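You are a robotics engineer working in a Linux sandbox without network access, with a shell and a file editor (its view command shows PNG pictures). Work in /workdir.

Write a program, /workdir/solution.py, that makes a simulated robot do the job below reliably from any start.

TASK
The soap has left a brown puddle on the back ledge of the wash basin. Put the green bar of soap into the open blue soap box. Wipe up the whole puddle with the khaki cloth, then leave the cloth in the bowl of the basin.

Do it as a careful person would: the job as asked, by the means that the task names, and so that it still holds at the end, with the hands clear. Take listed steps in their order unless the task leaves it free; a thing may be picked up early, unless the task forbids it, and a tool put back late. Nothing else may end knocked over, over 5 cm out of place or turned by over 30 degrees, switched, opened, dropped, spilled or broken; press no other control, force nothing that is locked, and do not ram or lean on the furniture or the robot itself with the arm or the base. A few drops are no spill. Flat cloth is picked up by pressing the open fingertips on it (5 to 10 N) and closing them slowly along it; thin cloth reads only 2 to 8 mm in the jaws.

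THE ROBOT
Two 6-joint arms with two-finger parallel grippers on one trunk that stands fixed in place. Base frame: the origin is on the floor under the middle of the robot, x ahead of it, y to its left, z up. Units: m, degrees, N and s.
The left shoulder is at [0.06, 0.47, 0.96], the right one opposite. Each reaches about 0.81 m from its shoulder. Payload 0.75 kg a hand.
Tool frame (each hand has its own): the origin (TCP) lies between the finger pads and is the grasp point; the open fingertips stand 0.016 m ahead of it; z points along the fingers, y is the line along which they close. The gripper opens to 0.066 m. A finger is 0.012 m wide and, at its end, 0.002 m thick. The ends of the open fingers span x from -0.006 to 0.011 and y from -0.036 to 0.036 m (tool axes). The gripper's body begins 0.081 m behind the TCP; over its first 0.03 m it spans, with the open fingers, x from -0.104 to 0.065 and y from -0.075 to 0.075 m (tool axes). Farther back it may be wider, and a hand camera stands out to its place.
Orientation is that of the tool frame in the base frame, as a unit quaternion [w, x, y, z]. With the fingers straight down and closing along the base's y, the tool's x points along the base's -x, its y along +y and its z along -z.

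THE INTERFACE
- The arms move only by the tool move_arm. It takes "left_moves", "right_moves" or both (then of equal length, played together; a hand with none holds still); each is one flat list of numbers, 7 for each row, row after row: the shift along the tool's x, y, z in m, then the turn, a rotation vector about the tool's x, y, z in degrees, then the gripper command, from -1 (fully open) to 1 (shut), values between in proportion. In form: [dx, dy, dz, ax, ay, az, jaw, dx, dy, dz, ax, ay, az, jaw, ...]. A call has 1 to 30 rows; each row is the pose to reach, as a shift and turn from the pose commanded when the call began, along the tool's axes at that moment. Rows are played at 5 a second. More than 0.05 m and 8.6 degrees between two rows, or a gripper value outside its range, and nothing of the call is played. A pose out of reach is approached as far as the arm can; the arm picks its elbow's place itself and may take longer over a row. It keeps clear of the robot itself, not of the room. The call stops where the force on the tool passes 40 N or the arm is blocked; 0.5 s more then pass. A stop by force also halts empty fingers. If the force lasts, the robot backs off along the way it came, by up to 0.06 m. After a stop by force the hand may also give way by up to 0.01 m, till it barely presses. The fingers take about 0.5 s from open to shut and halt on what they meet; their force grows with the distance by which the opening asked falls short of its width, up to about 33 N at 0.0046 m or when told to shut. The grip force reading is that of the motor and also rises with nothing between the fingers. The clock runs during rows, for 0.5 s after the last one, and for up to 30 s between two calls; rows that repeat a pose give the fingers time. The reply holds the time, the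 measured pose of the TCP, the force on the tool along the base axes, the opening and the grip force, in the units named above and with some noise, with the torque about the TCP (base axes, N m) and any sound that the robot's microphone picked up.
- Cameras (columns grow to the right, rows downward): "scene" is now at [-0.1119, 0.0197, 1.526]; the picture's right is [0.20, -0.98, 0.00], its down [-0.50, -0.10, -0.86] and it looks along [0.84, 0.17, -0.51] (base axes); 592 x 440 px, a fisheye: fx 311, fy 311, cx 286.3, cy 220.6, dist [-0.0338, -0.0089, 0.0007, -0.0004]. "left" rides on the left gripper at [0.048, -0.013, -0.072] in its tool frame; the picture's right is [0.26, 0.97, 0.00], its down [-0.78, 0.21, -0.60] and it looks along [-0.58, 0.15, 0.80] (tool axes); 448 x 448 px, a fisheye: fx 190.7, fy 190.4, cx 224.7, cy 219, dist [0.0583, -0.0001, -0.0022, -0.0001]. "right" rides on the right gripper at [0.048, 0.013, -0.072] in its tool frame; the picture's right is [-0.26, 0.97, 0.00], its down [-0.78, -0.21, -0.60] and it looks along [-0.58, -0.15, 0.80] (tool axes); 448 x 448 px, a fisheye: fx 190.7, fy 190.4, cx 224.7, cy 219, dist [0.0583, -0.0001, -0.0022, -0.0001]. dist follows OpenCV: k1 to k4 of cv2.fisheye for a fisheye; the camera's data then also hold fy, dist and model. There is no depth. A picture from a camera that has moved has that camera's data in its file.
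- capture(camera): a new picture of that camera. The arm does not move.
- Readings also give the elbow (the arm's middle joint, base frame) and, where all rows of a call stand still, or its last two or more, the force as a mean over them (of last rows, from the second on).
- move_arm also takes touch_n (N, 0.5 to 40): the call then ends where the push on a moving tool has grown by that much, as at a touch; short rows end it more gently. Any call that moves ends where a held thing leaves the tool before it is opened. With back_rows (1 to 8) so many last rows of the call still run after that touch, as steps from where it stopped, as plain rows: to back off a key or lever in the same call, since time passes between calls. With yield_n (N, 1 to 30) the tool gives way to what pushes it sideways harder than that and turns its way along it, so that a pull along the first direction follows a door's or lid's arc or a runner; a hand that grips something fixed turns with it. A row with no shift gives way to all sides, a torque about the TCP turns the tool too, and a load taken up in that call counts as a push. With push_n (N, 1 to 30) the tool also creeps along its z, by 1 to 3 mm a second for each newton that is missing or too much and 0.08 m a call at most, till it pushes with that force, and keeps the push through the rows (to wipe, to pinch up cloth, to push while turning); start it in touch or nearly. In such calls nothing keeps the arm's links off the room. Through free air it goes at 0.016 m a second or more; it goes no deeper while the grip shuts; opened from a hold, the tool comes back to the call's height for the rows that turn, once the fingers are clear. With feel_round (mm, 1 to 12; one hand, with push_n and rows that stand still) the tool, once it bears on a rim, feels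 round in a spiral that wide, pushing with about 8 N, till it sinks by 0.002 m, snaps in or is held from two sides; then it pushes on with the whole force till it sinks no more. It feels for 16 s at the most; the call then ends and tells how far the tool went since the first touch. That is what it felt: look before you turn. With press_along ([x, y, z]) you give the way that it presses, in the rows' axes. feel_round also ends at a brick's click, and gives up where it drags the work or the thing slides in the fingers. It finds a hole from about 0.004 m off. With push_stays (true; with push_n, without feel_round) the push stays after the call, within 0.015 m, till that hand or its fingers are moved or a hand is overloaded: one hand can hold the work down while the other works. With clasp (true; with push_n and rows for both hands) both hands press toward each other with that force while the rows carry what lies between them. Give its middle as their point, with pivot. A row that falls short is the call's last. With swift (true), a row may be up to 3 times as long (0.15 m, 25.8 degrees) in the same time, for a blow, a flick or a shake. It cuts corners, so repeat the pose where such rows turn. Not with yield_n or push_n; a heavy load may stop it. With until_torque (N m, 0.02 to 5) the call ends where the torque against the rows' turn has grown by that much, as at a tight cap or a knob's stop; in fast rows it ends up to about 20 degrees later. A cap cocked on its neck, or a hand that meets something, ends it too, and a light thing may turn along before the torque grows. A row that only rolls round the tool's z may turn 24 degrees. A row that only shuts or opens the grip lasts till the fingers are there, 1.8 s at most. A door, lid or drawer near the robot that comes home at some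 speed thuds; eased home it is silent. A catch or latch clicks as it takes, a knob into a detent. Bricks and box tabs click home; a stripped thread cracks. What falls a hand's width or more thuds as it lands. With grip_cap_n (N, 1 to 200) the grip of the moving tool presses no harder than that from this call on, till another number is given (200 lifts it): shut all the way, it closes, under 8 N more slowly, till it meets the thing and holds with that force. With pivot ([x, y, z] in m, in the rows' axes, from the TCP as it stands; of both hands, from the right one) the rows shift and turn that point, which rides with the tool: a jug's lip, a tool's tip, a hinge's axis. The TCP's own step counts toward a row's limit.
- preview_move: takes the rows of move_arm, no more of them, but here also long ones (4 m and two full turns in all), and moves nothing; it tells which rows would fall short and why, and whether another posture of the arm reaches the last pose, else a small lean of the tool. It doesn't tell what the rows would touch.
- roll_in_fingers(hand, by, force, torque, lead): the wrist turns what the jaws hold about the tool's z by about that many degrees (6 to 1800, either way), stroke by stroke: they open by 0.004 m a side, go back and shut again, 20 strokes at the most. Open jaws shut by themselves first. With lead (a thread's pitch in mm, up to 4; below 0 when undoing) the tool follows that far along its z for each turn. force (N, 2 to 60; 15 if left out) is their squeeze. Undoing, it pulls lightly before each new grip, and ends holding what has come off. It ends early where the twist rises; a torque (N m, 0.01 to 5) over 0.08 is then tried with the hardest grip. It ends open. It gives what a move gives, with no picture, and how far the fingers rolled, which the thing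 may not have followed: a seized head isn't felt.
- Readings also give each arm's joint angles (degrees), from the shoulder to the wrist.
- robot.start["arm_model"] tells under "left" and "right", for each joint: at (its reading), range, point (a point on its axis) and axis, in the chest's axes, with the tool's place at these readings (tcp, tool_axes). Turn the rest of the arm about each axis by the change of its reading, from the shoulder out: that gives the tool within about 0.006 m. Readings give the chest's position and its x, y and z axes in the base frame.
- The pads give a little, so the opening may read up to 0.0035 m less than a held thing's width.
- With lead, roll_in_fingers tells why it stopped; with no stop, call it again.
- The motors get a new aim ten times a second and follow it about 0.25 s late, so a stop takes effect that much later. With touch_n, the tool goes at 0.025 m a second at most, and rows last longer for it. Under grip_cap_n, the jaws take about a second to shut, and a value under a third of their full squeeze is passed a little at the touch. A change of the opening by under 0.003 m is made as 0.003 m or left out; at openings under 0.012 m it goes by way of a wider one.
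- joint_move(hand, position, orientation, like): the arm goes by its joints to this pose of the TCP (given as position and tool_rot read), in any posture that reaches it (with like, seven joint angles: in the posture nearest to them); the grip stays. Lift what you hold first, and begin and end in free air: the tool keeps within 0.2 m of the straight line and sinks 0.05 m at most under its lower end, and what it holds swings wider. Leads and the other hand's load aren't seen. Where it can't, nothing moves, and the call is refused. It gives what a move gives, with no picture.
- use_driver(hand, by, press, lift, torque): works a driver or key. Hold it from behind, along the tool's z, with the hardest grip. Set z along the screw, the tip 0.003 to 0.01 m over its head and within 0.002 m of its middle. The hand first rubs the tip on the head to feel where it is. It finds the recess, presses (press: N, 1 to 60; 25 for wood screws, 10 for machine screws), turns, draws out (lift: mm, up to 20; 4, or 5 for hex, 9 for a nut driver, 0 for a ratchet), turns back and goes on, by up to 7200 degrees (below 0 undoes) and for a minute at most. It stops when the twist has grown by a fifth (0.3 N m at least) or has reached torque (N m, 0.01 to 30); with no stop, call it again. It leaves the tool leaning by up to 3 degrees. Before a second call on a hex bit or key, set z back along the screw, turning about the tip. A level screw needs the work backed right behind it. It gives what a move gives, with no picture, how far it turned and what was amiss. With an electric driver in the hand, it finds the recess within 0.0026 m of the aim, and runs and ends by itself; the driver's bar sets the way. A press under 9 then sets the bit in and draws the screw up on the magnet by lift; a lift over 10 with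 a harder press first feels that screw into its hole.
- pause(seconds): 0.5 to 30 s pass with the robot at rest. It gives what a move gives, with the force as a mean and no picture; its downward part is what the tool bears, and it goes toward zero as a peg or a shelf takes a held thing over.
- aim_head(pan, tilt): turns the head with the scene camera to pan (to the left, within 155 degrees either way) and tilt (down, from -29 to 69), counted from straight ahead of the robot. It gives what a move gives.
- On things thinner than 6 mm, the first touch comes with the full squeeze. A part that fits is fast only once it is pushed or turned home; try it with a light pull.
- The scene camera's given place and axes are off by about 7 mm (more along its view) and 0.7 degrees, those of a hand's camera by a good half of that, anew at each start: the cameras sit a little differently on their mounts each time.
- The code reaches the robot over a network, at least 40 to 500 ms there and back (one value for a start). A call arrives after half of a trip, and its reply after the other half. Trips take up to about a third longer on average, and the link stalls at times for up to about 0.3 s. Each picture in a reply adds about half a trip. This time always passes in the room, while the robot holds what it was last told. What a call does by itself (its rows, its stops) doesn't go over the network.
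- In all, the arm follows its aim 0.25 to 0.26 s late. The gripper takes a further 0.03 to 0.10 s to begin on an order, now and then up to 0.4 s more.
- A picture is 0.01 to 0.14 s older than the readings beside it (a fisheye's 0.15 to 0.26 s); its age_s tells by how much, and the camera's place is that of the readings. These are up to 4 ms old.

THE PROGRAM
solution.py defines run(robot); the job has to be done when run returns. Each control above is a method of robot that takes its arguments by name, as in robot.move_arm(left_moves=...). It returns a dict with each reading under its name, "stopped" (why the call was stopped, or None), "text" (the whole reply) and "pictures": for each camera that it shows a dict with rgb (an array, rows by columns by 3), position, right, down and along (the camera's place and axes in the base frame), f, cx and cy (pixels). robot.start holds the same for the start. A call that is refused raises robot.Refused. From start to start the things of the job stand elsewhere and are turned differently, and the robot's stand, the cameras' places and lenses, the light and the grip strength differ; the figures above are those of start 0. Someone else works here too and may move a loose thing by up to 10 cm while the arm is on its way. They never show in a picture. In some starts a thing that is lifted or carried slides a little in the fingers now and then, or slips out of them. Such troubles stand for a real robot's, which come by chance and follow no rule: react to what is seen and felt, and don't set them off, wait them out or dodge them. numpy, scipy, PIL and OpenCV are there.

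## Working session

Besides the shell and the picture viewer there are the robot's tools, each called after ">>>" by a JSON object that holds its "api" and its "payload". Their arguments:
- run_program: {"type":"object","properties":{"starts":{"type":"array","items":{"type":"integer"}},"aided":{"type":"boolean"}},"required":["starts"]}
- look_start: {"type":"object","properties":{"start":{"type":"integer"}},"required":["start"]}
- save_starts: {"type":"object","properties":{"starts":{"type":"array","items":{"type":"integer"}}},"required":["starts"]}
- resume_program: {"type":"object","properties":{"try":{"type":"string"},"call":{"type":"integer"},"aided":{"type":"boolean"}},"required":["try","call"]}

Start 0 reads:
time: 0.0
left_position: [0.3437, 0.0839, 1.005]
left_tool_rot: [-0.004, 0.002, 1.0, 0.004]
left_contact_force: [-1.9, 0.5, -0.6]
left_wrist_torque: [-0.05, 0.03, 0.0]
left_opening: 0.066
left_grasp_force: 0.2
left_joint angles: [53.6, 25.1, 0.0, 65.2, 0.1, 90.4, 53.4]
left_elbow: [0.1679, 0.3241, 1.206]
right_position: [0.3571, -0.2689, 1.0826]
right_tool_rot: [-0.004, -0.001, 1.0, -0.004]
right_contact_force: [-0.1, 0.9, -0.5]
right_wrist_torque: [0.01, -0.05, 0.0]
right_opening: 0.066
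right_grasp_force: 0.0
right_joint angles: [34.2, 0.5, 0.0, 85.1, -0.1, 95.1, 34.0]
right_elbow: [0.111, -0.435, 1.259]
chest position: [-0.0003, 0.0001, 0.96]
chest axes: [[1.0, -0.0002, 0.0], [0.0002, 1.0, 0.0], [0.0, 0.0, 1.0]]
head pan, tilt: [11.7, 30.9]
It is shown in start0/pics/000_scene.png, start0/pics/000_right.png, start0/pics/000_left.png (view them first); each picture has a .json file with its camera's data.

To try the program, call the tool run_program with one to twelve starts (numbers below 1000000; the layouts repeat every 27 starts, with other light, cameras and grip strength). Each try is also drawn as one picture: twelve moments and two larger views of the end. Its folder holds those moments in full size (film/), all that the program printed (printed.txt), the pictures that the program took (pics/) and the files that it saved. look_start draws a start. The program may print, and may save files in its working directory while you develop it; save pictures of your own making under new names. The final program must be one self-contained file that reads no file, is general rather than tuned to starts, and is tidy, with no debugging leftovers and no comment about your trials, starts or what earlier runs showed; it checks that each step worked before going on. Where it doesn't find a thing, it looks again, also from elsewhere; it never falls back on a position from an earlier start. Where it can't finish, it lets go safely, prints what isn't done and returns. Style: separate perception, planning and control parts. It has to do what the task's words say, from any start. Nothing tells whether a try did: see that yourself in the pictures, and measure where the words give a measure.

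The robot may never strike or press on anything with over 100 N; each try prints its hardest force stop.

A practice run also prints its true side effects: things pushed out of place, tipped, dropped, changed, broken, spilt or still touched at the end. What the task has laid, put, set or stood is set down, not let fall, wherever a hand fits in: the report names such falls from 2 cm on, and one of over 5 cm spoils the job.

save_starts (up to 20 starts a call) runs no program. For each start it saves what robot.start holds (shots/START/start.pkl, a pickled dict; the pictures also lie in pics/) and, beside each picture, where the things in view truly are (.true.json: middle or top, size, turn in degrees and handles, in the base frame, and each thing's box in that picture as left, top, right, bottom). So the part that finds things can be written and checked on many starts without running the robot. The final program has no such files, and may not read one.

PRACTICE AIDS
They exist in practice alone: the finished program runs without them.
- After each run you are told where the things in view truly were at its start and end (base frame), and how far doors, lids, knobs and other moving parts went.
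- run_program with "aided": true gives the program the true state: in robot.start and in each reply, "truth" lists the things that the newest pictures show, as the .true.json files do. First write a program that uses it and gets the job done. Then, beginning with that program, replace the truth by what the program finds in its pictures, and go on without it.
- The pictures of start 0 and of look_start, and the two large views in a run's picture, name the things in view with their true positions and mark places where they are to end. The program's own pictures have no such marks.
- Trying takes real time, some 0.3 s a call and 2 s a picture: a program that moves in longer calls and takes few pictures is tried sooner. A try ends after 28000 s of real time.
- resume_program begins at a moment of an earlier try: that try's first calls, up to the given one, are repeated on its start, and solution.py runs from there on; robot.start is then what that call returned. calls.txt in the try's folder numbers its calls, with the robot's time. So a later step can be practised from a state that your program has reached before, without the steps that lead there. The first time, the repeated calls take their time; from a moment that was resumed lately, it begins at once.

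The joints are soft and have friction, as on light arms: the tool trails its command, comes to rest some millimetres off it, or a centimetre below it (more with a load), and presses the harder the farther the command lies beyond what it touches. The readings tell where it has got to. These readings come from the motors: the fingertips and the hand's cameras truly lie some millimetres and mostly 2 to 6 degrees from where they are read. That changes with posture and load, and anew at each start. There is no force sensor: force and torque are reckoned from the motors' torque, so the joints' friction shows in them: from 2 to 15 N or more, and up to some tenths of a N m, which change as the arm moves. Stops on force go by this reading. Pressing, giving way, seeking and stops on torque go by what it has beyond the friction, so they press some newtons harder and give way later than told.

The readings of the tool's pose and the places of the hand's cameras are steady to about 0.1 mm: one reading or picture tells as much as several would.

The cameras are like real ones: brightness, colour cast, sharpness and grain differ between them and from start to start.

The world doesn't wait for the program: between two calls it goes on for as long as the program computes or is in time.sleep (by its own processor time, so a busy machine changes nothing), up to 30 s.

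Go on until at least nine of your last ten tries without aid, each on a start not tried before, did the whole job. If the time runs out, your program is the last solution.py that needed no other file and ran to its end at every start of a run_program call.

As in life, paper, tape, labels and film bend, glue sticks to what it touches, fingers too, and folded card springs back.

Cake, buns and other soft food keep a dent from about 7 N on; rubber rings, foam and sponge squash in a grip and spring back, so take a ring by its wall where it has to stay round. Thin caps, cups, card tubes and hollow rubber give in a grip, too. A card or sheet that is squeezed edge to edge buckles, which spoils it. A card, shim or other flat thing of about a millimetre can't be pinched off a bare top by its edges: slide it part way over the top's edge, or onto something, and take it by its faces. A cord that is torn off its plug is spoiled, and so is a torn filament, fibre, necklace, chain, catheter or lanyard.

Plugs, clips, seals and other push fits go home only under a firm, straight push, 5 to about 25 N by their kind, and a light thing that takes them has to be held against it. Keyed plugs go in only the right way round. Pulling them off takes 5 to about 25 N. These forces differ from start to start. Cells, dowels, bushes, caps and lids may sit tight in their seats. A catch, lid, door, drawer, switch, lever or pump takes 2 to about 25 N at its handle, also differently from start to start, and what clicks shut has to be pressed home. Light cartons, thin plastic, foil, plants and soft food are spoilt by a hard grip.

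```bash
cd /workdir; ls -laR . | head -50; cat start0/pics/*.json; nproc; free -g; python3 -V
```

```text
.:
total 16
drwxr-xr-x  4 agent agent 4096 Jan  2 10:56 .
drwxr-xr-x 22 root  root  4096 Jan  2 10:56 ..
drwxr-xr-x  2 agent agent 4096 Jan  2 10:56 pics
drwxr-xr-x  3 agent agent 4096 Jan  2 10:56 start0

./pics:
total 8
drwxr-xr-x 2 agent agent 4096 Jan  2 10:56 .
drwxr-xr-x 4 agent agent 4096 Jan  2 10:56 ..

./start0:
total 12
drwxr-xr-x 3 agent agent 4096 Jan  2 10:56 .
drwxr-xr-x 4 agent agent 4096 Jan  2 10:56 ..
drwxr-xr-x 2 agent agent 4096 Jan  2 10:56 pics

./start0/pics:
total 916
drwxr-xr-x 2 agent agent   4096 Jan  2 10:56 .
drwxr-xr-x 3 agent agent   4096 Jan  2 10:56 ..
-rw-r--r-- 1 agent agent    273 Jan  1  1970 000_left.json
-rw-r--r-- 1 agent agent 286924 Jan  1  1970 000_left.png
-rw-r--r-- 1 agent agent    278 Jan  1  1970 000_right.json
-rw-r--r-- 1 agent agent 318345 Jan  1  1970 000_right.png
-rw-r--r-- 1 agent agent    274 Jan  1  1970 000_scene.json
-rw-r--r-- 1 agent agent 305120 Jan  1  1970 000_scene.png
{"position": [0.2954, 0.0707, 1.0777], "right": [-0.252, 0.9677, 0.0094], "down": [0.7813, 0.1977, 0.592], "along": [0.571, 0.1565, -0.8059], "f": 190.7, "cx": 224.7, "cy": 219.0, "fy": 190.4, "dist": [0.0583, -0.0001, -0.0022, -0.0001], "model": "fisheye", "age_s": 0.166}{"position": [0.3074, -0.2548, 1.1548], "right": [0.2554, 0.9668, -0.0115], "down": [0.781, -0.1993, 0.5919], "along": [0.5699, -0.1601, -0.8059], "f": 190.7, "cx": 224.7, "cy": 219.0, "fy": 190.4, "dist": [0.0583, -0.0001, -0.0022, -0.0001], "model": "fisheye", "age_s": 0.197}{"position": [-0.1119, 0.0197, 1.526], "right": [0.2031, -0.9792, 0.0], "down": [-0.5029, -0.1043, -0.858], "along": [0.8402, 0.1743, -0.5136], "f": 311.0, "cx": 286.3, "cy": 220.6, "fy": 311.0,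 "dist": [-0.0338, -0.0089, 0.0007, -0.0004], "model": "fisheye", "age_s": 0.25}2
               total        used        free      shared  buff/cache   available
Mem:               3           0           3           0           0           3
Swap:              0           0           0
Python 3.13.15
```

View /workdir/start0/pics/000_scene.png

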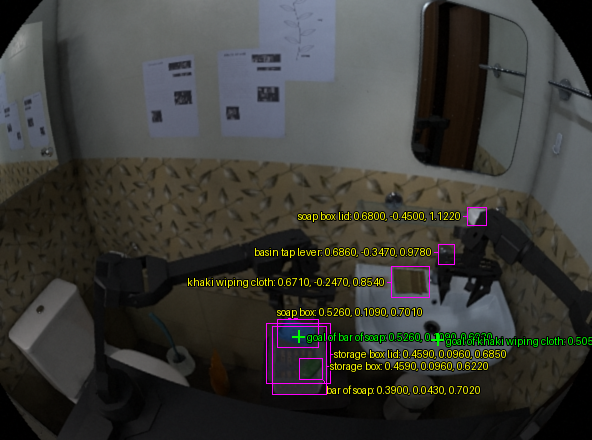

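View /workdir/start0/pics/000_right.png

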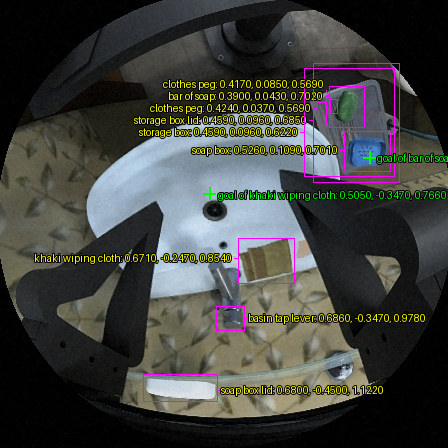

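View /workdir/start0/pics/000_left.png

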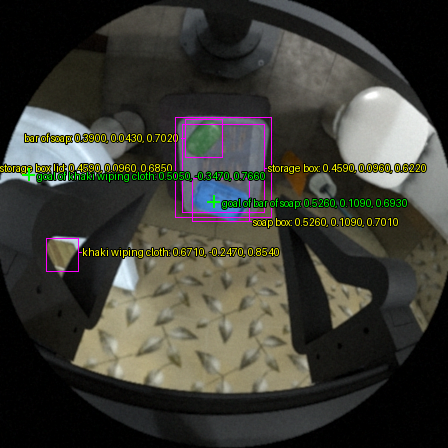

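>>> {"api": "save_starts", "payload": {"starts": [0,1,2,3,4,5,6,7,8,9,10,11,12,13,14,15,16,17,18,19]}}

```text
shots/0: start.pkl, pics/000_scene.true.json, pics/000_right.true.json, pics/000_left.true.json
shots/1: start.pkl, pics/000_scene.true.json, pics/000_right.true.json, pics/000_left.true.json
shots/2: start.pkl, pics/000_scene.true.json, pics/000_right.true.json, pics/000_left.true.json
shots/3: start.pkl, pics/000_scene.true.json, pics/000_right.true.json, pics/000_left.true.json
shots/4: start.pkl, pics/000_scene.true.json, pics/000_right.true.json, pics/000_left.true.json
shots/5: start.pkl, pics/000_scene.true.json, pics/000_right.true.json, pics/000_left.true.json
shots/6: start.pkl, pics/000_scene.true.json, pics/000_right.true.json, pics/000_left.true.json
shots/7: start.pkl, pics/000_scene.true.json, pics/000_right.true.json, pics/000_left.true.json
shots/8: start.pkl, pics/000_scene.true.json, pics/000_right.true.json, pics/000_left.true.json
shots/9: start.pkl, pics/000_scene.true.json, pics/000_right.true.json, pics/000_left.true.json
shots/10: start.pkl, pics/000_scene.true.json, pics/000_right.true.json, pics/000_left.true.json
shots/11: start.pkl, pics/000_scene.true.json, pics/000_right.true.json, pics/000_left.true.json
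shots/12: start.pkl, pics/000_scene.true.json, pics/000_right.true.json, pics/000_left.true.json
shots/13: start.pkl, pics/000_scene.true.json, pics/000_right.true.json, pics/000_left.true.json
shots/14: start.pkl, pics/000_scene.true.json, pics/000_right.true.json, pics/000_left.true.json
shots/15: start.pkl, pics/000_scene.true.json, pics/000_right.true.json, pics/000_left.true.json
shots/16: start.pkl, pics/000_scene.true.json, pics/000_right.true.json, pics/000_left.true.json
shots/17: start.pkl, pics/000_scene.true.json, pics/000_right.true.json, pics/000_left.true.json
shots/18: start.pkl, pics/000_scene.true.json, pics/000_right.true.json, pics/000_left.true.json
shots/19: start.pkl, pics/000_scene.true.json, pics/000_right.true.json, pics/000_left.true.json
```

>>> {"api": "save_starts", "payload": {"starts": [20,21,22,23,24,25,26]}}

```text
shots/20: start.pkl, pics/000_scene.true.json, pics/000_right.true.json, pics/000_left.true.json
shots/21: start.pkl, pics/000_scene.true.json, pics/000_right.true.json, pics/000_left.true.json
shots/22: start.pkl, pics/000_scene.true.json, pics/000_right.true.json, pics/000_left.true.json
shots/23: start.pkl, pics/000_scene.true.json, pics/000_right.true.json, pics/000_left.true.json
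shots/24: start.pkl, pics/000_scene.true.json, pics/000_right.true.json, pics/000_left.true.json
shots/25: start.pkl, pics/000_scene.true.json, pics/000_right.true.json, pics/000_left.true.json
shots/26: start.pkl, pics/000_scene.true.json, pics/000_right.true.json, pics/000_left.true.json
```

```bash
cd /workdir; ls shots/0 shots/0/pics; cat shots/0/pics/000_scene.true.json; echo; cat shots/0/pics/000_right.true.json; echo; python3 -c "
import pickle
s=pickle.load(open('shots/0/start.pkl','rb'))
for k,v in s.items():
    if k=='pictures':
        for c,p in v.items(): print(c,{a:(b if a!='rgb' else b.shape) for a,b in p.items()})
    else: print(k,':',v)
"; pip list 2>/dev/null
```

```text
shots/0:
pics
start.pkl

shots/0/pics:
000_left.json
000_left.png
000_left.true.json
000_right.json
000_right.png
000_right.true.json
000_scene.json
000_scene.png
000_scene.true.json
{"time_s": 0.0, "things": [{"name": "bar of soap", "centre": [0.39, 0.043, 0.702], "size": [0.081, 0.049, 0.026], "yaw": 152.0, "tilt": 12, "foot_top_z": [0.683, 0.721], "box": [299, 358, 322, 379]}, {"name": "blue soap box", "top": [0.526, 0.109, 0.693], "size": [0.104, 0.058], "yaw": -100.0}, {"name": "khaki wiping cloth", "centre": [0.671, -0.247, 0.854], "corners": [[0.735, -0.313, 0.855], [0.728, -0.192, 0.859], [0.608, -0.198, 0.858], [0.619, -0.31, 0.852]], "top_z": 0.863, "own_corners": [[0.607, -0.287, 0.854], [0.619, -0.31, 0.852], [0.625, -0.304, 0.858], [0.613, -0.285, 0.853]], "lies_open": 0.28, "box": [391, 266, 429, 297]}, {"name": "wash basin", "top": [0.505, -0.347, 0.766], "size": [0.22, 0.17], "yaw": -90.0}, {"name": "storage box lid", "centre": [0.459, 0.096, 0.685], "size": [0.184, 0.236, 0.014], "yaw": -79.0, "tilt": 0, "foot_top_z": [0.678, 0.691], "box": [266, 323, 330, 383]}, {"name":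 "basin tap lever", "centre": [0.686, -0.347, 0.978], "handles": [[0.634, -0.352, 0.983]], "moves": "turns", "axis": [0.0, 0.0, 1.0], "pivot": [0.69, -0.347, 0.971], "now": 0.0, "shut_open": [0.0, 90.0], "box": [438, 244, 454, 264]}, {"name": "soap box", "centre": [0.526, 0.109, 0.701], "size": [0.13, 0.082, 0.023], "yaw": -100.0, "tilt": 2, "foot_top_z": [0.687, 0.716], "box": [277, 319, 318, 347]}, {"name": "soap box lid", "centre": [0.68, -0.45, 1.122], "size": [0.126, 0.078, 0.028], "yaw": -90.0, "tilt": 0, "foot_top_z": [1.108, 1.136], "box": [467, 207, 486, 225]}, {"name": "storage box", "centre": [0.459, 0.096, 0.622], "size": [0.17, 0.222, 0.124], "yaw": -79.0, "tilt": 0, "foot_top_z": [0.56, 0.684], "box": [272, 326, 326, 394]}, {"name": "clothes peg", "centre": [0.417, 0.085, 0.569], "size": [0.072, 0.009, 0.01], "yaw": 13.0, "tilt": 2, "foot_top_z": [0.564, 0.575]}, {"name": "clothes peg", "centre": [0.424, 0.037, 0.569], "size": [0.072, 0.009, 0.01], "yaw": 9.0, "tilt": 2, "foot_top_z": [0.564, 0.575]}]}
{"time_s": 0.0, "things": [{"name": "bar of soap", "centre": [0.39, 0.043, 0.702], "size": [0.081, 0.049, 0.026], "yaw": 152.0, "tilt": 12, "foot_top_z": [0.683, 0.721], "box": [329, 86, 364, 127]}, {"name": "blue soap box", "top": [0.526, 0.109, 0.693], "size": [0.104, 0.058], "yaw": -100.0}, {"name": "khaki wiping cloth", "centre": [0.671, -0.247, 0.854], "corners": [[0.735, -0.313, 0.855], [0.728, -0.192, 0.859], [0.608, -0.198, 0.858], [0.619, -0.31, 0.852]], "top_z": 0.863, "own_corners": [[0.607, -0.287, 0.854], [0.619, -0.31, 0.852], [0.625, -0.304, 0.858], [0.613, -0.285, 0.853]], "lies_open": 0.28, "box": [238, 238, 294, 283]}, {"name": "wash basin", "top": [0.505, -0.347, 0.766], "size": [0.22, 0.17], "yaw": -90.0}, {"name": "storage box lid", "centre":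 [0.459, 0.096, 0.685], "size": [0.184, 0.236, 0.014], "yaw": -79.0, "tilt": 0, "foot_top_z": [0.678, 0.691], "box": [313, 63, 399, 182]}, {"name": "basin tap lever", "centre": [0.686, -0.347, 0.978], "handles": [[0.634, -0.352, 0.983]], "moves": "turns", "axis": [0.0, 0.0, 1.0], "pivot": [0.69, -0.347, 0.971], "now": 0.0, "shut_open": [0.0, 90.0], "box": [216, 306, 244, 330]}, {"name": "soap box", "centre": [0.526, 0.109, 0.701], "size": [0.13, 0.082, 0.023], "yaw": -100.0, "tilt": 2, "foot_top_z": [0.687, 0.716], "box": [344, 131, 390, 171]}, {"name": "soap box lid", "centre": [0.68, -0.45, 1.122], "size": [0.126, 0.078, 0.028], "yaw": -90.0, "tilt": 0, "foot_top_z": [1.108, 1.136], "box": [143, 374, 217, 401]}, {"name": "storage box", "centre": [0.459, 0.096, 0.622], "size": [0.17, 0.222, 0.124], "yaw": -79.0, "tilt": 0, "foot_top_z": [0.56, 0.684], "box": [304, 68, 394, 176]}, {"name": "clothes peg", "centre": [0.417, 0.085, 0.569], "size": [0.072, 0.009, 0.01], "yaw": 13.0, "tilt": 2, "foot_top_z": [0.564, 0.575], "box": [330, 99, 337, 113]}, {"name": "clothes peg", "centre": [0.424, 0.037, 0.569], "size": [0.072, 0.009, 0.01], "yaw": 9.0, "tilt": 2, "foot_top_z": [0.564, 0.575], "box": [317, 102, 326, 125]}]}
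stopped : None
text : time: 0.0
left_position: [0.3437, 0.0839, 1.005]
left_tool_rot: [-0.004, 0.002, 1.0, 0.004]
left_contact_force: [-1.9, 0.5, -0.6]
left_wrist_torque: [-0.05, 0.03, 0.0]
left_opening: 0.066
left_grasp_force: 0.2
left_joint angles: [53.6, 25.1, 0.0, 65.2, 0.1, 90.4, 53.4]
left_elbow: [0.1679, 0.3241, 1.206]
right_position: [0.3571, -0.2689, 1.0826]
right_tool_rot: [-0.004, -0.001, 1.0, -0.004]
right_contact_force: [-0.1, 0.9, -0.5]
right_wrist_torque: [0.01, -0.05, 0.0]
right_opening: 0.066
right_grasp_force: 0.0
right_joint angles: [34.2, 0.5, 0.0, 85.1, -0.1, 95.1, 34.0]
right_elbow: [0.111, -0.435, 1.259]
chest position: [-0.0003, 0.0001, 0.96]
chest axes: [[1.0, -0.0002, 0.0], [0.0002, 1.0, 0.0], [0.0, 0.0, 1.0]]
head pan, tilt: [11.7, 30.9]
time : 0.0
left_position : [0.3437, 0.0839, 1.005]
left_tool_rot : [-0.004, 0.002, 1.0, 0.004]
left_contact_force : [-1.9, 0.5, -0.6]
left_wrist_torque : [-0.05, 0.03, 0.0]
left_opening : 0.066
left_grasp_force : 0.2
left_joint angles : [53.6, 25.1, 0.0, 65.2, 0.1, 90.4, 53.4]
left_elbow : [0.1679, 0.3241, 1.206]
right_position : [0.3571, -0.2689, 1.0826]
right_tool_rot : [-0.004, -0.001, 1.0, -0.004]
right_contact_force : [-0.1, 0.9, -0.5]
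right_wrist_torque : [0.01, -0.05, 0.0]
right_opening : 0.066
right_grasp_force : 0.0
right_joint angles : [34.2, 0.5, 0.0, 85.1, -0.1, 95.1, 34.0]
right_elbow : [0.111, -0.435, 1.259]
chest position : [-0.0003, 0.0001, 0.96]
chest axes : [[1.0, -0.0002, 0.0], [0.0002, 1.0, 0.0], [0.0, 0.0, 1.0]]
head pan, tilt : [11.7, 30.9]
scene {'position': array([-0.1119,  0.0197,  1.526 ]), 'right': array([ 0.2031, -0.9792,  0.    ]), 'down': array([-0.5029, -0.1043, -0.858 ]), 'along': array([ 0.8402,  0.1743, -0.5136]), 'f': 311.0, 'cx': 286.3, 'cy': 220.6, 'fy': 311.0, 'dist': array([-0.0338, -0.0089,  0.0007, -0.0004]), 'model': 'fisheye', 'age_s': 0.25, 'rgb': (440, 592, 3)}
right {'position': array([ 0.3074, -0.2548,  1.1548]), 'right': array([ 0.2554,  0.9668, -0.0115]), 'down': array([ 0.781 , -0.1993,  0.5919]), 'along': array([ 0.5699, -0.1601, -0.8059]), 'f': 190.7, 'cx': 224.7, 'cy': 219.0, 'fy': 190.4, 'dist': array([ 0.0583, -0.0001, -0.0022, -0.0001]), 'model': 'fisheye', 'age_s': 0.197, 'rgb': (448, 448, 3)}
left {'position': array([0.2954, 0.0707, 1.0777]), 'right': array([-0.252 ,  0.9677,  0.0094]), 'down': array([0.7813, 0.1977, 0.592 ]), 'along': array([ 0.571 ,  0.1565, -0.8059]), 'f': 190.7, 'cx': 224.7, 'cy': 219.0, 'fy': 190.4, 'dist': array([ 0.0583, -0.0001, -0.0022, -0.0001]), 'model': 'fisheye', 'age_s': 0.166, 'rgb': (448, 448, 3)}
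arm_model : {'left': {'at': [53.63, 25.14, 0.0, 65.16, 0.13, 90.4, 53.42], 'range': [[-175.0, 175.0], [-104.0, 70.0], [0.0, 0.0], [2.0, 178.0], [-175.0, 175.0], [-105.0, 126.0], [-175.0, 175.0]], 'point': [[0.06, 0.47, -0.048], [0.06, 0.47, 0.0], [0.06, 0.47, 0.0], [0.1675, 0.324, 0.2463], [0.2862, 0.1629, 0.2453], [0.3455, 0.0824, 0.2447], [0.3445, 0.0833, 0.14]], 'axis': [[0.0, 0.0, -1.0], [0.8052, 0.593, 0.0], [0.0, 0.0, 0.0], [0.8052, 0.593, 0.0], [-0.593, 0.8052, 0.0052], [0.8052, 0.593, -0.0023], [0.0091, -0.0084, 0.9999]], 'slides': [False, False, False, False, False, False, False], 'tcp': [0.3437, 0.0841, 0.045], 'tool_axes': [[-1.0, 0.0028, 0.0083], [0.0029, 1.0, 0.0084], [-0.0083, 0.0084, -0.9999]]}, 'right': {'at': [34.19, 0.5, 0.0, 85.14, -0.09, 95.1, 34.03], 'range': [[-175.0, 175.0], [-104.0, 70.0], [0.0, 0.0], [2.0, 178.0], [-175.0, 175.0], [-105.0, 126.0], [-175.0, 175.0]], 'point': [[0.06, -0.47, -0.0481], [0.06, -0.47, 0.0], [0.06, -0.47, 0.0], [0.1114, -0.4351, 0.2995], [0.2764, -0.323, 0.3147], [0.3588, -0.267, 0.3223], [0.3578, -0.2679, 0.2176]], 'axis': [[0.0, 0.0, 1.0], [-0.562, 0.8272, 0.0], [0.0, 0.0, 0.0], [-0.562, 0.8272, 0.0], [0.8248, 0.5603, 0.0761], [-0.5619, 0.8272, -0.0015], [-0.0098, -0.0085, -0.9999]], 'slides': [False, False, False, False, False, False, False], 'tcp': [0.357, -0.2687, 0.1226], 'tool_axes': [[-1.0, -0.0018, 0.0091], [-0.0019, 1.0, -0.0085], [-0.009, -0.0085, -0.9999]]}}
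```

```bash
cd /workdir; python3 -c "
import json,pickle
for i in range(27):
    d={}
    for c in ['scene','left','right']:
        t=json.load(open(f'shots/{i}/pics/000_{c}.true.json'))
        t=t if isinstance(t,list) else t.get('things',t)
        for o in t: d[o['name']]=o
    s=pickle.load(open(f'shots/{i}/start.pkl','rb'))
    print(i, s['left_position'], s['right_position'], s.get('head pan, tilt'), s['chest position'])
    for n,o in d.items(): print('    ',n,{k:v for k,v in o.items() if k not in('name','box')})
" | head -150
```

```text
0 [0.3437, 0.0839, 1.005] [0.3571, -0.2689, 1.0826] [11.7, 30.9] [-0.0003, 0.0001, 0.96]
     bar of soap {'centre': [0.39, 0.043, 0.702], 'size': [0.081, 0.049, 0.026], 'yaw': 152.0, 'tilt': 12, 'foot_top_z': [0.683, 0.721]}
     blue soap box {'top': [0.526, 0.109, 0.693], 'size': [0.104, 0.058], 'yaw': -100.0}
     khaki wiping cloth {'centre': [0.671, -0.247, 0.854], 'corners': [[0.735, -0.313, 0.855], [0.728, -0.192, 0.859], [0.608, -0.198, 0.858], [0.619, -0.31, 0.852]], 'top_z': 0.863, 'own_corners': [[0.607, -0.287, 0.854], [0.619, -0.31, 0.852], [0.625, -0.304, 0.858], [0.613, -0.285, 0.853]], 'lies_open': 0.28}
     wash basin {'top': [0.505, -0.347, 0.766], 'size': [0.22, 0.17], 'yaw': -90.0}
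     storage box lid {'centre': [0.459, 0.096, 0.685], 'size': [0.184, 0.236, 0.014], 'yaw': -79.0, 'tilt': 0, 'foot_top_z': [0.678, 0.691]}
     basin tap lever {'centre': [0.686, -0.347, 0.978], 'handles': [[0.634, -0.352, 0.983]], 'moves': 'turns', 'axis': [0.0, 0.0, 1.0], 'pivot': [0.69, -0.347, 0.971], 'now': 0.0, 'shut_open': [0.0, 90.0]}
     soap box {'centre': [0.526, 0.109, 0.701], 'size': [0.13, 0.082, 0.023], 'yaw': -100.0, 'tilt': 2, 'foot_top_z': [0.687, 0.716]}
     soap box lid {'centre': [0.68, -0.45, 1.122], 'size': [0.126, 0.078, 0.028], 'yaw': -90.0, 'tilt': 0, 'foot_top_z': [1.108, 1.136]}
     storage box {'centre': [0.459, 0.096, 0.622], 'size': [0.17, 0.222, 0.124], 'yaw': -79.0, 'tilt': 0, 'foot_top_z': [0.56, 0.684]}
     clothes peg {'centre': [0.424, 0.037, 0.569], 'size': [0.072, 0.009, 0.01], 'yaw': 9.0, 'tilt': 2, 'foot_top_z': [0.564, 0.575]}
1 [0.2868, 0.0457, 1.0479] [0.3352, -0.2894, 1.0289] [-26.8, 66.5] [-0.0, 0.0001, 0.96]
     bar of soap {'centre': [0.36, 0.059, 0.701], 'size': [0.081, 0.049, 0.026], 'yaw': 89.0, 'tilt': 0, 'foot_top_z': [0.688, 0.714]}
     blue soap box {'top': [0.474, 0.093, 0.691], 'size': [0.104, 0.058], 'yaw': -76.0}
     khaki wiping cloth {'centre': [0.621, -0.247, 0.854], 'corners': [[0.685, -0.313, 0.855], [0.678, -0.192, 0.859], [0.558, -0.198, 0.858], [0.569, -0.31, 0.852]], 'top_z': 0.863, 'own_corners': [[0.557, -0.287, 0.854], [0.569, -0.31, 0.852], [0.575, -0.304, 0.858], [0.563, -0.285, 0.853]], 'lies_open': 0.28}
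     wash basin {'top': [0.455, -0.347, 0.766], 'size': [0.22, 0.17], 'yaw': -90.0}
     basin tap lever {'centre': [0.636, -0.347, 0.978], 'handles': [[0.584, -0.352, 0.983]], 'moves': 'turns', 'axis': [0.0, 0.0, 1.0], 'pivot': [0.64, -0.347, 0.971], 'now': 0.0, 'shut_open': [0.0, 90.0]}
     soap box lid {'centre': [0.63, -0.45, 1.122], 'size': [0.126, 0.078, 0.028], 'yaw': -90.0, 'tilt': 0, 'foot_top_z': [1.108, 1.136]}
     storage box lid {'centre': [0.409, 0.096, 0.685], 'size': [0.184, 0.236, 0.014], 'yaw': -79.0, 'tilt': 0, 'foot_top_z': [0.678, 0.691]}
     soap box {'centre': [0.474, 0.093, 0.699], 'size': [0.13, 0.082, 0.023], 'yaw': -76.0, 'tilt': 0, 'foot_top_z': [0.688, 0.711]}
2 [0.3522, 0.0425, 1.0035] [0.3849, -0.305, 1.0592] [-17.2, 53.6] [0.0, 0.0001, 0.9598]
     bar of soap {'centre': [0.382, 0.085, 0.701], 'size': [0.081, 0.049, 0.026], 'yaw': 118.0, 'tilt': 0, 'foot_top_z': [0.688, 0.714]}
     blue soap box {'top': [0.528, 0.125, 0.694], 'size': [0.104, 0.058], 'yaw': -89.0}
     khaki wiping cloth {'centre': [0.671, -0.247, 0.854], 'corners': [[0.735, -0.313, 0.855], [0.728, -0.192, 0.859], [0.608, -0.198, 0.858], [0.62, -0.31, 0.852]], 'top_z': 0.863, 'own_corners': [[0.607, -0.287, 0.854], [0.62, -0.31, 0.852], [0.625, -0.304, 0.858], [0.613, -0.285, 0.853]], 'lies_open': 0.28}
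     wash basin {'top': [0.505, -0.347, 0.766], 'size': [0.22, 0.17], 'yaw': -90.0}
     basin tap lever {'centre': [0.686, -0.347, 0.978], 'handles': [[0.634, -0.352, 0.983]], 'moves': 'turns', 'axis': [0.0, 0.0, 1.0], 'pivot': [0.69, -0.346, 0.971], 'now': 0.0, 'shut_open': [0.0, 90.0]}
     soap box lid {'centre': [0.68, -0.45, 1.122], 'size': [0.126, 0.078, 0.028], 'yaw': -90.0, 'tilt': 0, 'foot_top_z': [1.108, 1.136]}
     storage box lid {'centre': [0.459, 0.096, 0.685], 'size': [0.184, 0.236, 0.014], 'yaw': -79.0, 'tilt': 0, 'foot_top_z': [0.678, 0.691]}
     soap box {'centre': [0.527, 0.125, 0.701], 'size': [0.13, 0.082, 0.023], 'yaw': -89.0, 'tilt': 3, 'foot_top_z': [0.688, 0.715]}
     storage box {'centre': [0.459, 0.096, 0.622], 'size': [0.17, 0.222, 0.124], 'yaw': -79.0, 'tilt': 0, 'foot_top_z': [0.56, 0.684]}
     clothes peg {'centre': [0.402, 0.132, 0.569], 'size': [0.072, 0.009, 0.01], 'yaw': 8.0, 'tilt': 2, 'foot_top_z': [0.564, 0.575]}
     peg jaw {'centre': [0.412, 0.115, 0.569], 'moves': 'turns', 'axis': [0.01, -0.03, 1.0], 'pivot': [0.409, 0.11, 0.564], 'now': -0.0, 'shut_open': [0.0, 14.0]}
3 [0.3511, 0.0425, 1.0035] [0.2942, -0.1972, 1.1231] [0.7, 31.0] [0.0, 0.0001, 0.9601]
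     bar of soap {'centre': [0.387, 0.057, 0.701], 'size': [0.081, 0.049, 0.026], 'yaw': 76.0, 'tilt': 12, 'foot_top_z': [0.683, 0.719]}
     blue soap box {'top': [0.515, 0.11, 0.693], 'size': [0.104, 0.058], 'yaw': -105.0}
     khaki wiping cloth {'centre': [0.671, -0.247, 0.854], 'corners': [[0.735, -0.313, 0.855], [0.728, -0.192, 0.859], [0.608, -0.198, 0.858], [0.62, -0.31, 0.852]], 'top_z': 0.863, 'own_corners': [[0.607, -0.287, 0.854], [0.62, -0.31, 0.852], [0.625, -0.304, 0.858], [0.613, -0.285, 0.853]], 'lies_open': 0.28}
     wash basin {'top': [0.505, -0.347, 0.766], 'size': [0.22, 0.17], 'yaw': -90.0}
     storage box lid {'centre': [0.459, 0.096, 0.685], 'size': [0.184, 0.236, 0.014], 'yaw': -78.0, 'tilt': 0, 'foot_top_z': [0.678, 0.691]}
     soap box {'centre': [0.515, 0.11, 0.701], 'size': [0.13, 0.082, 0.023], 'yaw': -105.0, 'tilt': 2, 'foot_top_z': [0.687, 0.715]}
     storage box {'centre': [0.459, 0.096, 0.622], 'size': [0.17, 0.222, 0.124], 'yaw': -78.0, 'tilt': 0, 'foot_top_z': [0.56, 0.684]}
     basin tap lever {'centre': [0.686, -0.347, 0.978], 'handles': [[0.634, -0.352, 0.983]], 'moves': 'turns', 'axis': [0.0, 0.0, 1.0], 'pivot': [0.69, -0.346, 0.971], 'now': 0.0, 'shut_open': [0.0, 90.0]}
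4 [0.2837, 0.0613, 1.0818] [0.3567, -0.2175, 1.0505] [10.8, 68.8] [0.0002, -0.0001, 0.9601]
     bar of soap {'centre': [0.376, 0.067, 0.702], 'size': [0.081, 0.049, 0.026], 'yaw': -100.0, 'tilt': 2, 'foot_top_z': [0.687, 0.716]}
     blue soap box {'top': [0.502, 0.115, 0.693], 'size': [0.104, 0.058], 'yaw': 35.0}
     khaki wiping cloth {'centre': [0.671, -0.247, 0.854], 'corners': [[0.735, -0.313, 0.855], [0.728, -0.192, 0.859], [0.608, -0.198, 0.858], [0.619, -0.31, 0.852]], 'top_z': 0.863, 'own_corners': [[0.607, -0.287, 0.854], [0.619, -0.31, 0.852], [0.625, -0.304, 0.858], [0.613, -0.285, 0.853]], 'lies_open': 0.28}
     wash basin {'top': [0.505, -0.347, 0.766], 'size': [0.22, 0.17], 'yaw': -90.0}
     basin tap lever {'centre': [0.686, -0.347, 0.978], 'handles': [[0.634, -0.352, 0.983]], 'moves': 'turns', 'axis': [0.0, 0.0, 1.0], 'pivot': [0.69, -0.347, 0.971], 'now': 0.0, 'shut_open': [0.0, 90.0]}
     soap box lid {'centre': [0.68, -0.45, 1.122], 'size': [0.126, 0.078, 0.028], 'yaw': -90.0, 'tilt': 0, 'foot_top_z': [1.108, 1.136]}
     storage box lid {'centre': [0.459, 0.096, 0.685], 'size': [0.184, 0.236, 0.014], 'yaw': -79.0, 'tilt': 0, 'foot_top_z': [0.678, 0.691]}
     soap box {'centre': [0.502, 0.115, 0.701], 'size': [0.13, 0.082, 0.023], 'yaw': 35.0, 'tilt': 2, 'foot_top_z': [0.688, 0.715]}
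5 [0.3488, 0.0623, 1.0038] [0.3849, -0.2782, 1.0764] [-18.7, 68.8] [0.0, -0.0001, 0.96]
     bar of soap {'centre': [0.32, 0.11, 0.701], 'size': [0.081, 0.049, 0.026], 'yaw': 97.0, 'tilt': 4, 'foot_top_z': [0.686, 0.715]}
     blue soap box {'top': [0.449, 0.09, 0.691], 'size': [0.104, 0.058], 'yaw': -91.0}
     khaki wiping cloth {'centre': [0.621, -0.247, 0.854], 'corners': [[0.685, -0.313, 0.855], [0.678, -0.192, 0.859], [0.558, -0.198, 0.858], [0.569, -0.31, 0.852]], 'top_z': 0.863, 'own_corners': [[0.557, -0.287, 0.854], [0.569, -0.31, 0.852], [0.575, -0.304, 0.858], [0.563, -0.285, 0.853]], 'lies_open': 0.28}
     wash basin {'top': [0.455, -0.347, 0.766], 'size': [0.22, 0.17], 'yaw': -90.0}
     basin tap lever {'centre': [0.636, -0.347, 0.978], 'handles': [[0.584, -0.352, 0.983]], 'moves': 'turns', 'axis': [0.0, 0.0, 1.0], 'pivot': [0.64, -0.347, 0.971], 'now': 0.0, 'shut_open': [0.0, 90.0]}
     soap box lid {'centre': [0.63, -0.45, 1.122], 'size': [0.126, 0.078, 0.028], 'yaw': -90.0, 'tilt': 0, 'foot_top_z': [1.108, 1.136]}
     storage box lid {'centre': [0.409, 0.096, 0.685], 'size': [0.184, 0.236, 0.014], 'yaw': -78.0, 'tilt': 0, 'foot_top_z': [0.678, 0.691]}
     soap box {'centre': [0.449, 0.09, 0.699], 'size': [0.13, 0.082, 0.023], 'yaw': -91.0, 'tilt': 0, 'foot_top_z': [0.688, 0.711]}
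     storage box {'centre': [0.409, 0.096, 0.622], 'size': [0.17, 0.222, 0.124], 'yaw': -78.0, 'tilt': 0, 'foot_top_z': [0.56, 0.684]}
     clothes peg {'centre': [0.352, 0.131, 0.569], 'size': [0.072, 0.009, 0.01], 'yaw': 8.0, 'tilt': 2, 'foot_top_z': [0.564, 0.575]}
     peg jaw {'centre': [0.355, 0.137, 0.569], 'moves': 'turns', 'axis': [0.0, -0.03, 1.0], 'pivot': [0.351, 0.133, 0.564], 'now': -0.0, 'shut_open': [0.0, 14.0]}
6 [0.2852, 0.0538, 1.0431] [0.3516, -0.2272, 1.0749] [-25.0, 38.6] [0.0, -0.0001, 0.9601]
     bar of soap {'centre': [0.399, 0.033, 0.702], 'size': [0.081, 0.049, 0.026], 'yaw': -54.0, 'tilt': 3, 'foot_top_z': [0.687, 0.718]}
     blue soap box {'top': [0.517, 0.094, 0.691], 'size': [0.104, 0.058], 'yaw': 88.0}
     khaki wiping cloth {'centre': [0.671, -0.247, 0.854], 'corners': [[0.735, -0.313, 0.855], [0.728, -0.192, 0.859], [0.608, -0.198, 0.858], [0.62, -0.31, 0.852]], 'top_z': 0.863, 'own_corners': [[0.607, -0.287, 0.854], [0.62, -0.31, 0.852], [0.625, -0.304, 0.858], [0.613, -0.285, 0.853]], 'lies_open': 0.28}
     wash basin {'top': [0.505, -0.347, 0.766], 'size': [0.22, 0.17], 'yaw': -90.0}
     basin tap lever {'centre': [0.686, -0.347, 0.978], 'handles': [[0.634, -0.352, 0.983]], 'moves': 'turns', 'axis': [0.0, 0.0, 1.0], 'pivot': [0.69, -0.346, 0.971], 'now': 0.0, 'shut_open': [0.0, 90.0]}
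     storage box lid {'centre': [0.459, 0.096, 0.685], 'size': [0.184, 0.236, 0.014], 'yaw': -78.0, 'tilt': 0, 'foot_top_z': [0.678, 0.691]}
     soap box lid {'centre': [0.68, -0.45, 1.122], 'size': [0.126, 0.078, 0.028], 'yaw': -90.0, 'tilt': 0, 'foot_top_z': [1.108, 1.136]}
     soap box {'centre': [0.517, 0.094, 0.699], 'size': [0.13, 0.082, 0.023], 'yaw': 88.0, 'tilt': 0, 'foot_top_z': [0.688, 0.711]}
7 [0.3437, 0.085, 1.0048] [0.3915, -0.3084, 1.053] [-27.0, 46.4] [-0.0001, -0.0001, 0.9599]
     bar of soap {'centre': [0.431, 0.081, 0.701], 'size': [0.081, 0.049, 0.026], 'yaw': -118.0, 'tilt': 0, 'foot_top_z': [0.688, 0.714]}
     blue soap box {'top': [0.511, 0.109, 0.691], 'size': [0.104, 0.058], 'yaw': 91.0}
     khaki wiping cloth {'centre': [0.671, -0.247, 0.854], 'corners': [[0.735, -0.313, 0.855], [0.728, -0.192, 0.859], [0.608, -0.198, 0.858], [0.619, -0.31, 0.852]], 'top_z': 0.863, 'own_corners': [[0.607, -0.287, 0.854], [0.619, -0.31, 0.852], [0.625, -0.304, 0.858], [0.613, -0.285, 0.853]], 'lies_open': 0.28}
     wash basin {'top': [0.505, -0.347, 0.766], 'size': [0.22, 0.17], 'yaw': -90.0}
     basin tap lever {'centre': [0.686, -0.347, 0.978], 'handles': [[0.634, -0.352, 0.983]], 'moves': 'turns', 'axis': [0.0, 0.0, 1.0], 'pivot': [0.69, -0.347, 0.971], 'now': 0.0, 'shut_open': [0.0, 90.0]}
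     soap box lid {'centre': [0.68, -0.45, 1.122], 'size': [0.126, 0.078, 0.028], 'yaw': -90.0, 'tilt': 0, 'foot_top_z': [1.108, 1.136]}
     storage box lid {'centre': [0.459, 0.096, 0.685], 'size': [0.184, 0.236, 0.014], 'yaw': -79.0, 'tilt': 0, 'foot_top_z': [0.678, 0.691]}
     soap box {'centre': [0.511, 0.109, 0.699], 'size': [0.13, 0.082, 0.023], 'yaw': 91.0, 'tilt': 0, 'foot_top_z': [0.688, 0.711]}
     storage box {'centre': [0.459, 0.096, 0.622], 'size': [0.17, 0.222, 0.124], 'yaw': -79.0, 'tilt': 0, 'foot_top_z': [0.56, 0.684]}
     clothes peg {'centre': [0.416, 0.061, 0.569], 'size': [0.072, 0.009, 0.01], 'yaw': 11.0, 'tilt': 2, 'foot_top_z': [0.564, 0.575]}
     peg jaw {'centre': [0.427, 0.044, 0.569], 'moves': 'turns', 'axis': [0.0, -0.03, 1.0], 'pivot': [0.423, 0.039, 0.564], 'now': -0.0, 'shut_open': [0.0, 14.0]}
8 [0.279, 0.08, 1.0731] [0.3981, -0.291, 1.0394] [-28.5, 53.3] [0.0, -0.0002, 0.96]
     bar of soap {'centre': [0.373, 0.093, 0.701], 'size': [0.081, 0.049, 0.026], 'yaw': 100.0, 'tilt': 5, 'foot_top_z': [0.686, 0.716]}
     blue soap box {'top': [0.485, 0.09, 0.691], 'size': [0.104, 0.058], 'yaw': 147.0}
     khaki wiping cloth {'centre': [0.671, -0.247, 0.854], 'corners': [[0.735, -0.313, 0.855], [0.728, -0.192, 0.859], [0.608, -0.198, 0.858], [0.62, -0.31, 0.852]], 'top_z': 0.863, 'own_corners': [[0.607, -0.287, 0.854], [0.62, -0.31, 0.852], [0.625, -0.304, 0.858], [0.613, -0.285, 0.853]], 'lies_open': 0.28}
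     wash basin {'top': [0.505, -0.347, 0.766], 'size': [0.22, 0.17], 'yaw': -90.0}
     basin tap lever {'centre': [0.686, -0.347, 0.978], 'handles': [[0.634, -0.352, 0.983]], 'moves': 'turns', 'axis': [0.0, 0.0, 1.0], 'pivot': [0.69, -0.346, 0.971], 'now': 0.0, 'shut_open': [0.0, 90.0]}
     soap box lid {'centre': [0.68, -0.45, 1.122], 'size': [0.126, 0.078, 0.028], 'yaw': -90.0, 'tilt': 0, 'foot_top_z': [1.108, 1.136]}
     storage box lid {'centre': [0.459, 0.096, 0.685], 'size': [0.184, 0.236, 0.014], 'yaw': -79.0, 'tilt': 0, 'foot_top_z': [0.678, 0.691]}
     soap box {'centre': [0.485, 0.09, 0.699], 'size': [0.13, 0.082, 0.023], 'yaw': 147.0, 'tilt': 0, 'foot_top_z': [0.688, 0.711]}
9 [0.2867, 0.0442, 1.0676] [0.3097, -0.172, 1.0942] [-29.3, 55.2] [-0.0, -0.0, 0.9599]
     bar of soap {'centre': [0.402, 0.049, 0.701], 'size': [0.081, 0.049, 0.026], 'yaw': 29.0, 'tilt': 11, 'foot_top_z': [0.684, 0.718]}
     blue soap box {'top': [0.527, 0.111, 0.693], 'size': [0.104, 0.058], 'yaw': -82.0}
     khaki wiping cloth {'centre': [0.671, -0.247, 0.854], 'corners': [[0.735, -0.313, 0.855], [0.728, -0.192, 0.859], [0.608, -0.198, 0.858], [0.619, -0.31, 0.852]], 'top_z': 0.863, 'own_corners': [[0.607, -0.287, 0.854], [0.619, -0.31, 0.852], [0.625, -0.304, 0.858], [0.613, -0.285, 0.853]], 'lies_open': 0.28}
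     wash basin {'top': [0.505, -0.347, 0.766], 'size': [0.22, 0.17], 'yaw': -90.0}
     storage box lid {'centre': [0.459, 0.096, 0.685], 'size': [0.184, 0.236, 0.014], 'yaw': -79.0, 'tilt': 0, 'foot_top_z': [0.678, 0.691]}
     basin tap lever {'centre': [0.686, -0.347, 0.978], 'handles': [[0.634, -0.352, 0.983]], 'moves': 'turns', 'axis': [0.0, 0.0, 1.0], 'pivot': [0.69, -0.347, 0.971], 'now': 0.0, 'shut_open': [0.0, 90.0]}
     soap box {'centre': [0.527, 0.111, 0.701], 'size': [0.13, 0.082, 0.023], 'yaw': -82.0, 'tilt': 3, 'foot_top_z': [0.688, 0.715]}
10 [0.3469, 0.0691, 1.0047] [0.418, -0.342, 1.0488] [-17.4, 52.7] [0.0001, 0.0002, 0.96]
     bar of soap {'centre': [0.383, 0.114, 0.702], 'size': [0.081, 0.049, 0.026], 'yaw': 9.0, 'tilt': 2, 'foot_top_z': [0.687, 0.717]}
     blue soap box {'top': [0.499, 0.115, 0.691], 'size': [0.104, 0.058], 'yaw': 84.0}
     khaki wiping cloth {'centre': [0.671, -0.247, 0.854], 'corners': [[0.735, -0.313, 0.855], [0.728, -0.192, 0.859], [0.608, -0.198, 0.858], [0.62, -0.31, 0.852]], 'top_z': 0.863, 'own_corners': [[0.607, -0.287, 0.854], [0.62, -0.31, 0.852], [0.625, -0.304, 0.858], [0.613, -0.285, 0.853]], 'lies_open': 0.28}
     wash basin {'top': [0.505, -0.347, 0.766], 'size': [0.22, 0.17], 'yaw': -90.0}
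     basin tap lever {'centre': [0.686, -0.347, 0.978], 'handles': [[0.634, -0.352, 0.983]], 'moves': 'turns', 'axis': [0.0, 0.0, 1.0], 'pivot': [0.69, -0.346, 0.971], 'now': 0.0, 'shut_open': [0.0, 90.0]}
     soap box lid {'centre': [0.68, -0.45, 1.122], 'size': [0.126, 0.078, 0.028], 'yaw': -90.0, 'tilt': 0, 'foot_top_z': [1.108, 1.136]}
     storage box lid {'centre': [0.459, 0.096, 0.685], 'size': [0.184, 0.236, 0.014], 'yaw': -78.0, 'tilt': 0, 'foot_top_z': [0.678, 0.691]}
     soap box {'centre': [0.499, 0.115, 0.699], 'size': [0.13, 0.082, 0.023], 'yaw': 84.0, 'tilt': 0, 'foot_top_z': [0.688, 0.711]}
     storage box {'centre': [0.459, 0.096, 0.622], 'size': [0.17, 0.222, 0.124], 'yaw': -78.0, 'tilt': 0, 'foot_top_z': [0.56, 0.684]}
     clothes peg {'centre': [0.401, 0.132, 0.569], 'size': [0.072, 0.009, 0.01], 'yaw': 8.0, 'tilt': 2, 'foot_top_z': [0.564, 0.575]}
     peg jaw {'centre': [0.405, 0.138, 0.569], 'moves': 'turns', 'axis': [0.0, -0.03, 1.0], 'pivot': [0.401, 0.133, 0.564], 'now': -0.0, 'shut_open': [0.0, 14.0]}
11 [0.2867, 0.0476, 1.0642] [0.4253, -0.3594, 1.052] [-23.4, 44.6] [-0.0001, 0.0, 0.96]
     bar of soap {'centre': [0.397, 0.019, 0.703], 'size': [0.081, 0.049, 0.026], 'yaw': -83.0, 'tilt': 5, 'foot_top_z': [0.687, 0.719]}
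     blue soap box {'top': [0.5, 0.109, 0.691], 'size': [0.104, 0.058], 'yaw': 57.0}
     khaki wiping cloth {'centre': [0.671, -0.247, 0.854], 'corners': [[0.735, -0.313, 0.855], [0.728, -0.192, 0.859], [0.608, -0.198, 0.858], [0.619, -0.31, 0.852]], 'top_z': 0.863, 'own_corners': [[0.607, -0.287, 0.854], [0.619, -0.31, 0.852], [0.625, -0.304, 0.858], [0.613, -0.285, 0.853]], 'lies_open': 0.28}
     wash basin {'top': [0.505, -0.347, 0.766], 'size': [0.22, 0.17], 'yaw': -90.0}
     basin tap lever {'centre': [0.686, -0.347, 0.978], 'handles': [[0.634, -0.352, 0.983]], 'moves': 'turns', 'axis': [0.0, 0.0, 1.0], 'pivot': [0.69, -0.347, 0.971], 'now': 0.0, 'shut_open': [0.0, 90.0]}
     soap box lid {'centre': [0.68, -0.45, 1.122], 'size': [0.126, 0.078, 0.028], 'yaw': -90.0, 'tilt': 0, 'foot_top_z': [1.108, 1.136]}
     storage box lid {'centre': [0.459, 0.096, 0.685], 'size': [0.184, 0.236, 0.014], 'yaw': -79.0, 'tilt': 0, 'foot_top_z': [0.678, 0.691]}
     soap box {'centre': [0.5, 0.109, 0.699], 'size': [0.13, 0.082, 0.023], 'yaw': 57.0, 'tilt': 0, 'foot_top_z': [0.688, 0.711]}
12 [0.281, 0.0731, 1.0467] [0.3891, -0.2863, 1.0329] [2.1, 67.3] [0.0, -0.0002, 0.9598]
     bar of soap {'centre': [0.386, 0.067, 0.703], 'size': [0.081, 0.049, 0.026], 'yaw': -180.0, 'tilt': 4, 'foot_top_z': [0.687, 0.719]}
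     blue soap box {'top': [0.509, 0.108, 0.693], 'size': [0.104, 0.058], 'yaw': 5.0}
     khaki wiping cloth {'centre': [0.671, -0.247, 0.854], 'corners': [[0.735, -0.313, 0.855], [0.728, -0.192, 0.859], [0.608, -0.198, 0.858], [0.619, -0.31, 0.852]], 'top_z': 0.863, 'own_corners': [[0.607, -0.287, 0.854], [0.619, -0.31, 0.852], [0.625, -0.304, 0.858], [0.613, -0.285, 0.853]], 'lies_open': 0.28}
     wash basin {'top': [0.505, -0.347, 0.766], 'size': [0.22, 0.17], 'yaw': -90.0}
     basin tap lever {'centre': [0.686, -0.347, 0.978], 'handles': [[0.634, -0.352, 0.983]], 'moves': 'turns', 'axis': [0.0, 0.0, 1.0], 'pivot': [0.69, -0.347, 0.971], 'now': 0.0, 'shut_open': [0.0, 90.0]}
     soap box lid {'centre': [0.68, -0.45, 1.122], 'size': [0.126, 0.078, 0.028], 'yaw': -90.0, 'tilt': 0, 'foot_top_z': [1.108, 1.136]}
     storage box lid {'centre': [0.459, 0.096, 0.685], 'size': [0.184, 0.236, 0.014], 'yaw': -79.0, 'tilt': 0, 'foot_top_z': [0.678, 0.691]}
     soap box {'centre': [0.509, 0.108, 0.701], 'size': [0.13, 0.082, 0.023], 'yaw': 5.0, 'tilt': 2, 'foot_top_z': [0.688, 0.715]}
13 [0.3531, 0.0261, 1.0031] [0.3062, -0.2859, 1.1333] [-19.3, 65.2] [0.0002, 0.0001, 0.9599]
     bar of soap {'centre': [0.388, 0.066, 0.701], 'size': [0.081, 0.049, 0.026], 'yaw': 96.0, 'tilt': 0, 'foot_top_z': [0.688, 0.714]}
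     blue soap box {'top': [0.507, 0.087, 0.693], 'size': [0.104, 0.058], 'yaw': -179.0}
     khaki wiping cloth {'centre': [0.671, -0.297, 0.854], 'corners': [[0.735, -0.363, 0.855], [0.728, -0.242, 0.859], [0.608, -0.248, 0.858], [0.619, -0.36, 0.852]], 'top_z': 0.863, 'own_corners': [[0.607, -0.337, 0.854], [0.619, -0.36, 0.852], [0.625, -0.354, 0.858], [0.613, -0.335, 0.853]], 'lies_open': 0.28}
     wash basin {'top': [0.505, -0.397, 0.766], 'size': [0.22, 0.17], 'yaw': -90.0}
     storage box lid {'centre': [0.459, 0.046, 0.685], 'size': [0.184, 0.236, 0.014], 'yaw': -79.0, 'tilt': 0, 'foot_top_z': [0.678, 0.691]}
     soap box {'centre': [0.507, 0.087, 0.701], 'size': [0.13, 0.082, 0.023], 'yaw': -179.0, 'tilt': 2, 'foot_top_z': [0.688, 0.715]}
     storage box {'centre': [0.459, 0.046, 0.622], 'size': [0.17, 0.222, 0.124], 'yaw': -79.0, 'tilt': 0, 'foot_top_z': [0.56, 0.684]}
     basin tap lever {'centre': [0.686, -0.397, 0.978], 'handles': [[0.634, -0.402, 0.983]], 'moves': 'turns', 'axis': [0.0, 0.0, 1.0], 'pivot': [0.69, -0.397, 0.971], 'now': 0.0, 'shut_open': [0.0, 90.0]}
     soap box lid {'centre': [0.68, -0.5, 1.122], 'size': [0.126, 0.078, 0.028], 'yaw': -90.0, 'tilt': 0, 'foot_top_z': [1.108, 1.136]}
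14 [0.3444, 0.0828, 1.0045] [0.4016, -0.2993, 1.0571] [-35.1, 34.8] [-0.0, -0.0001, 0.9599]
     bar of soap {'centre': [0.375, 0.086, 0.701], 'size': [0.081, 0.049, 0.026], 'yaw': 90.0, 'tilt': 12, 'foot_top_z': [0.683, 0.719]}
     blue soap box {'top': [0.507, 0.089, 0.691], 'size': [0.104, 0.058], 'yaw': 63.0}
     khaki wiping cloth {'centre': [0.671, -0.247, 0.854], 'corners': [[0.735, -0.313, 0.855], [0.728, -0.192, 0.859], [0.608, -0.198, 0.858], [0.62, -0.31, 0.852]], 'top_z': 0.863, 'own_corners': [[0.607, -0.287, 0.854], [0.62, -0.31, 0.852], [0.625, -0.304, 0.858], [0.613, -0.285, 0.853]], 'lies_open': 0.28}
     wash basin {'top': [0.505, -0.347, 0.766], 'size': [0.22, 0.17], 'yaw': -90.0}
     basin tap lever {'centre': [0.686, -0.347, 0.978], 'handles': [[0.634, -0.352, 0.983]], 'moves': 'turns', 'axis': [0.0, 0.0, 1.0], 'pivot': [0.69, -0.346, 0.971], 'now': 0.0, 'shut_open': [0.0, 90.0]}
     soap box lid {'centre': [0.68, -0.45, 1.122], 'size': [0.126, 0.078, 0.028], 'yaw': -90.0, 'tilt': 0, 'foot_top_z': [1.108, 1.136]}
     storage box lid {'centre': [0.459, 0.096, 0.685], 'size': [0.184, 0.236, 0.014], 'yaw': -79.0, 'tilt': 0, 'foot_top_z': [0.678, 0.691]}
     soap box {'centre': [0.507, 0.089, 0.699], 'size': [0.13, 0.082, 0.023], 'yaw': 63.0, 'tilt': 0, 'foot_top_z': [0.688, 0.711]}
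     storage box {'centre': [0.459, 0.096, 0.622], 'size': [0.17, 0.222, 0.124], 'yaw': -79.0, 'tilt': 0, 'foot_top_z': [0.56, 0.684]}Traceback (most recent call last):
  File "<string>", line 11, in <module>
    for n,o in d.items(): print('    ',n,{k:v for k,v in o.items() if k not in('name','box')})
                          ~~~~~^^^^^^^^^^^^^^^^^^^^^^^^^^^^^^^^^^^^^^^^^^^^^^^^^^^^^^^^^^^^^^^
BrokenPipeError: [Errno 32] Broken pipe
```

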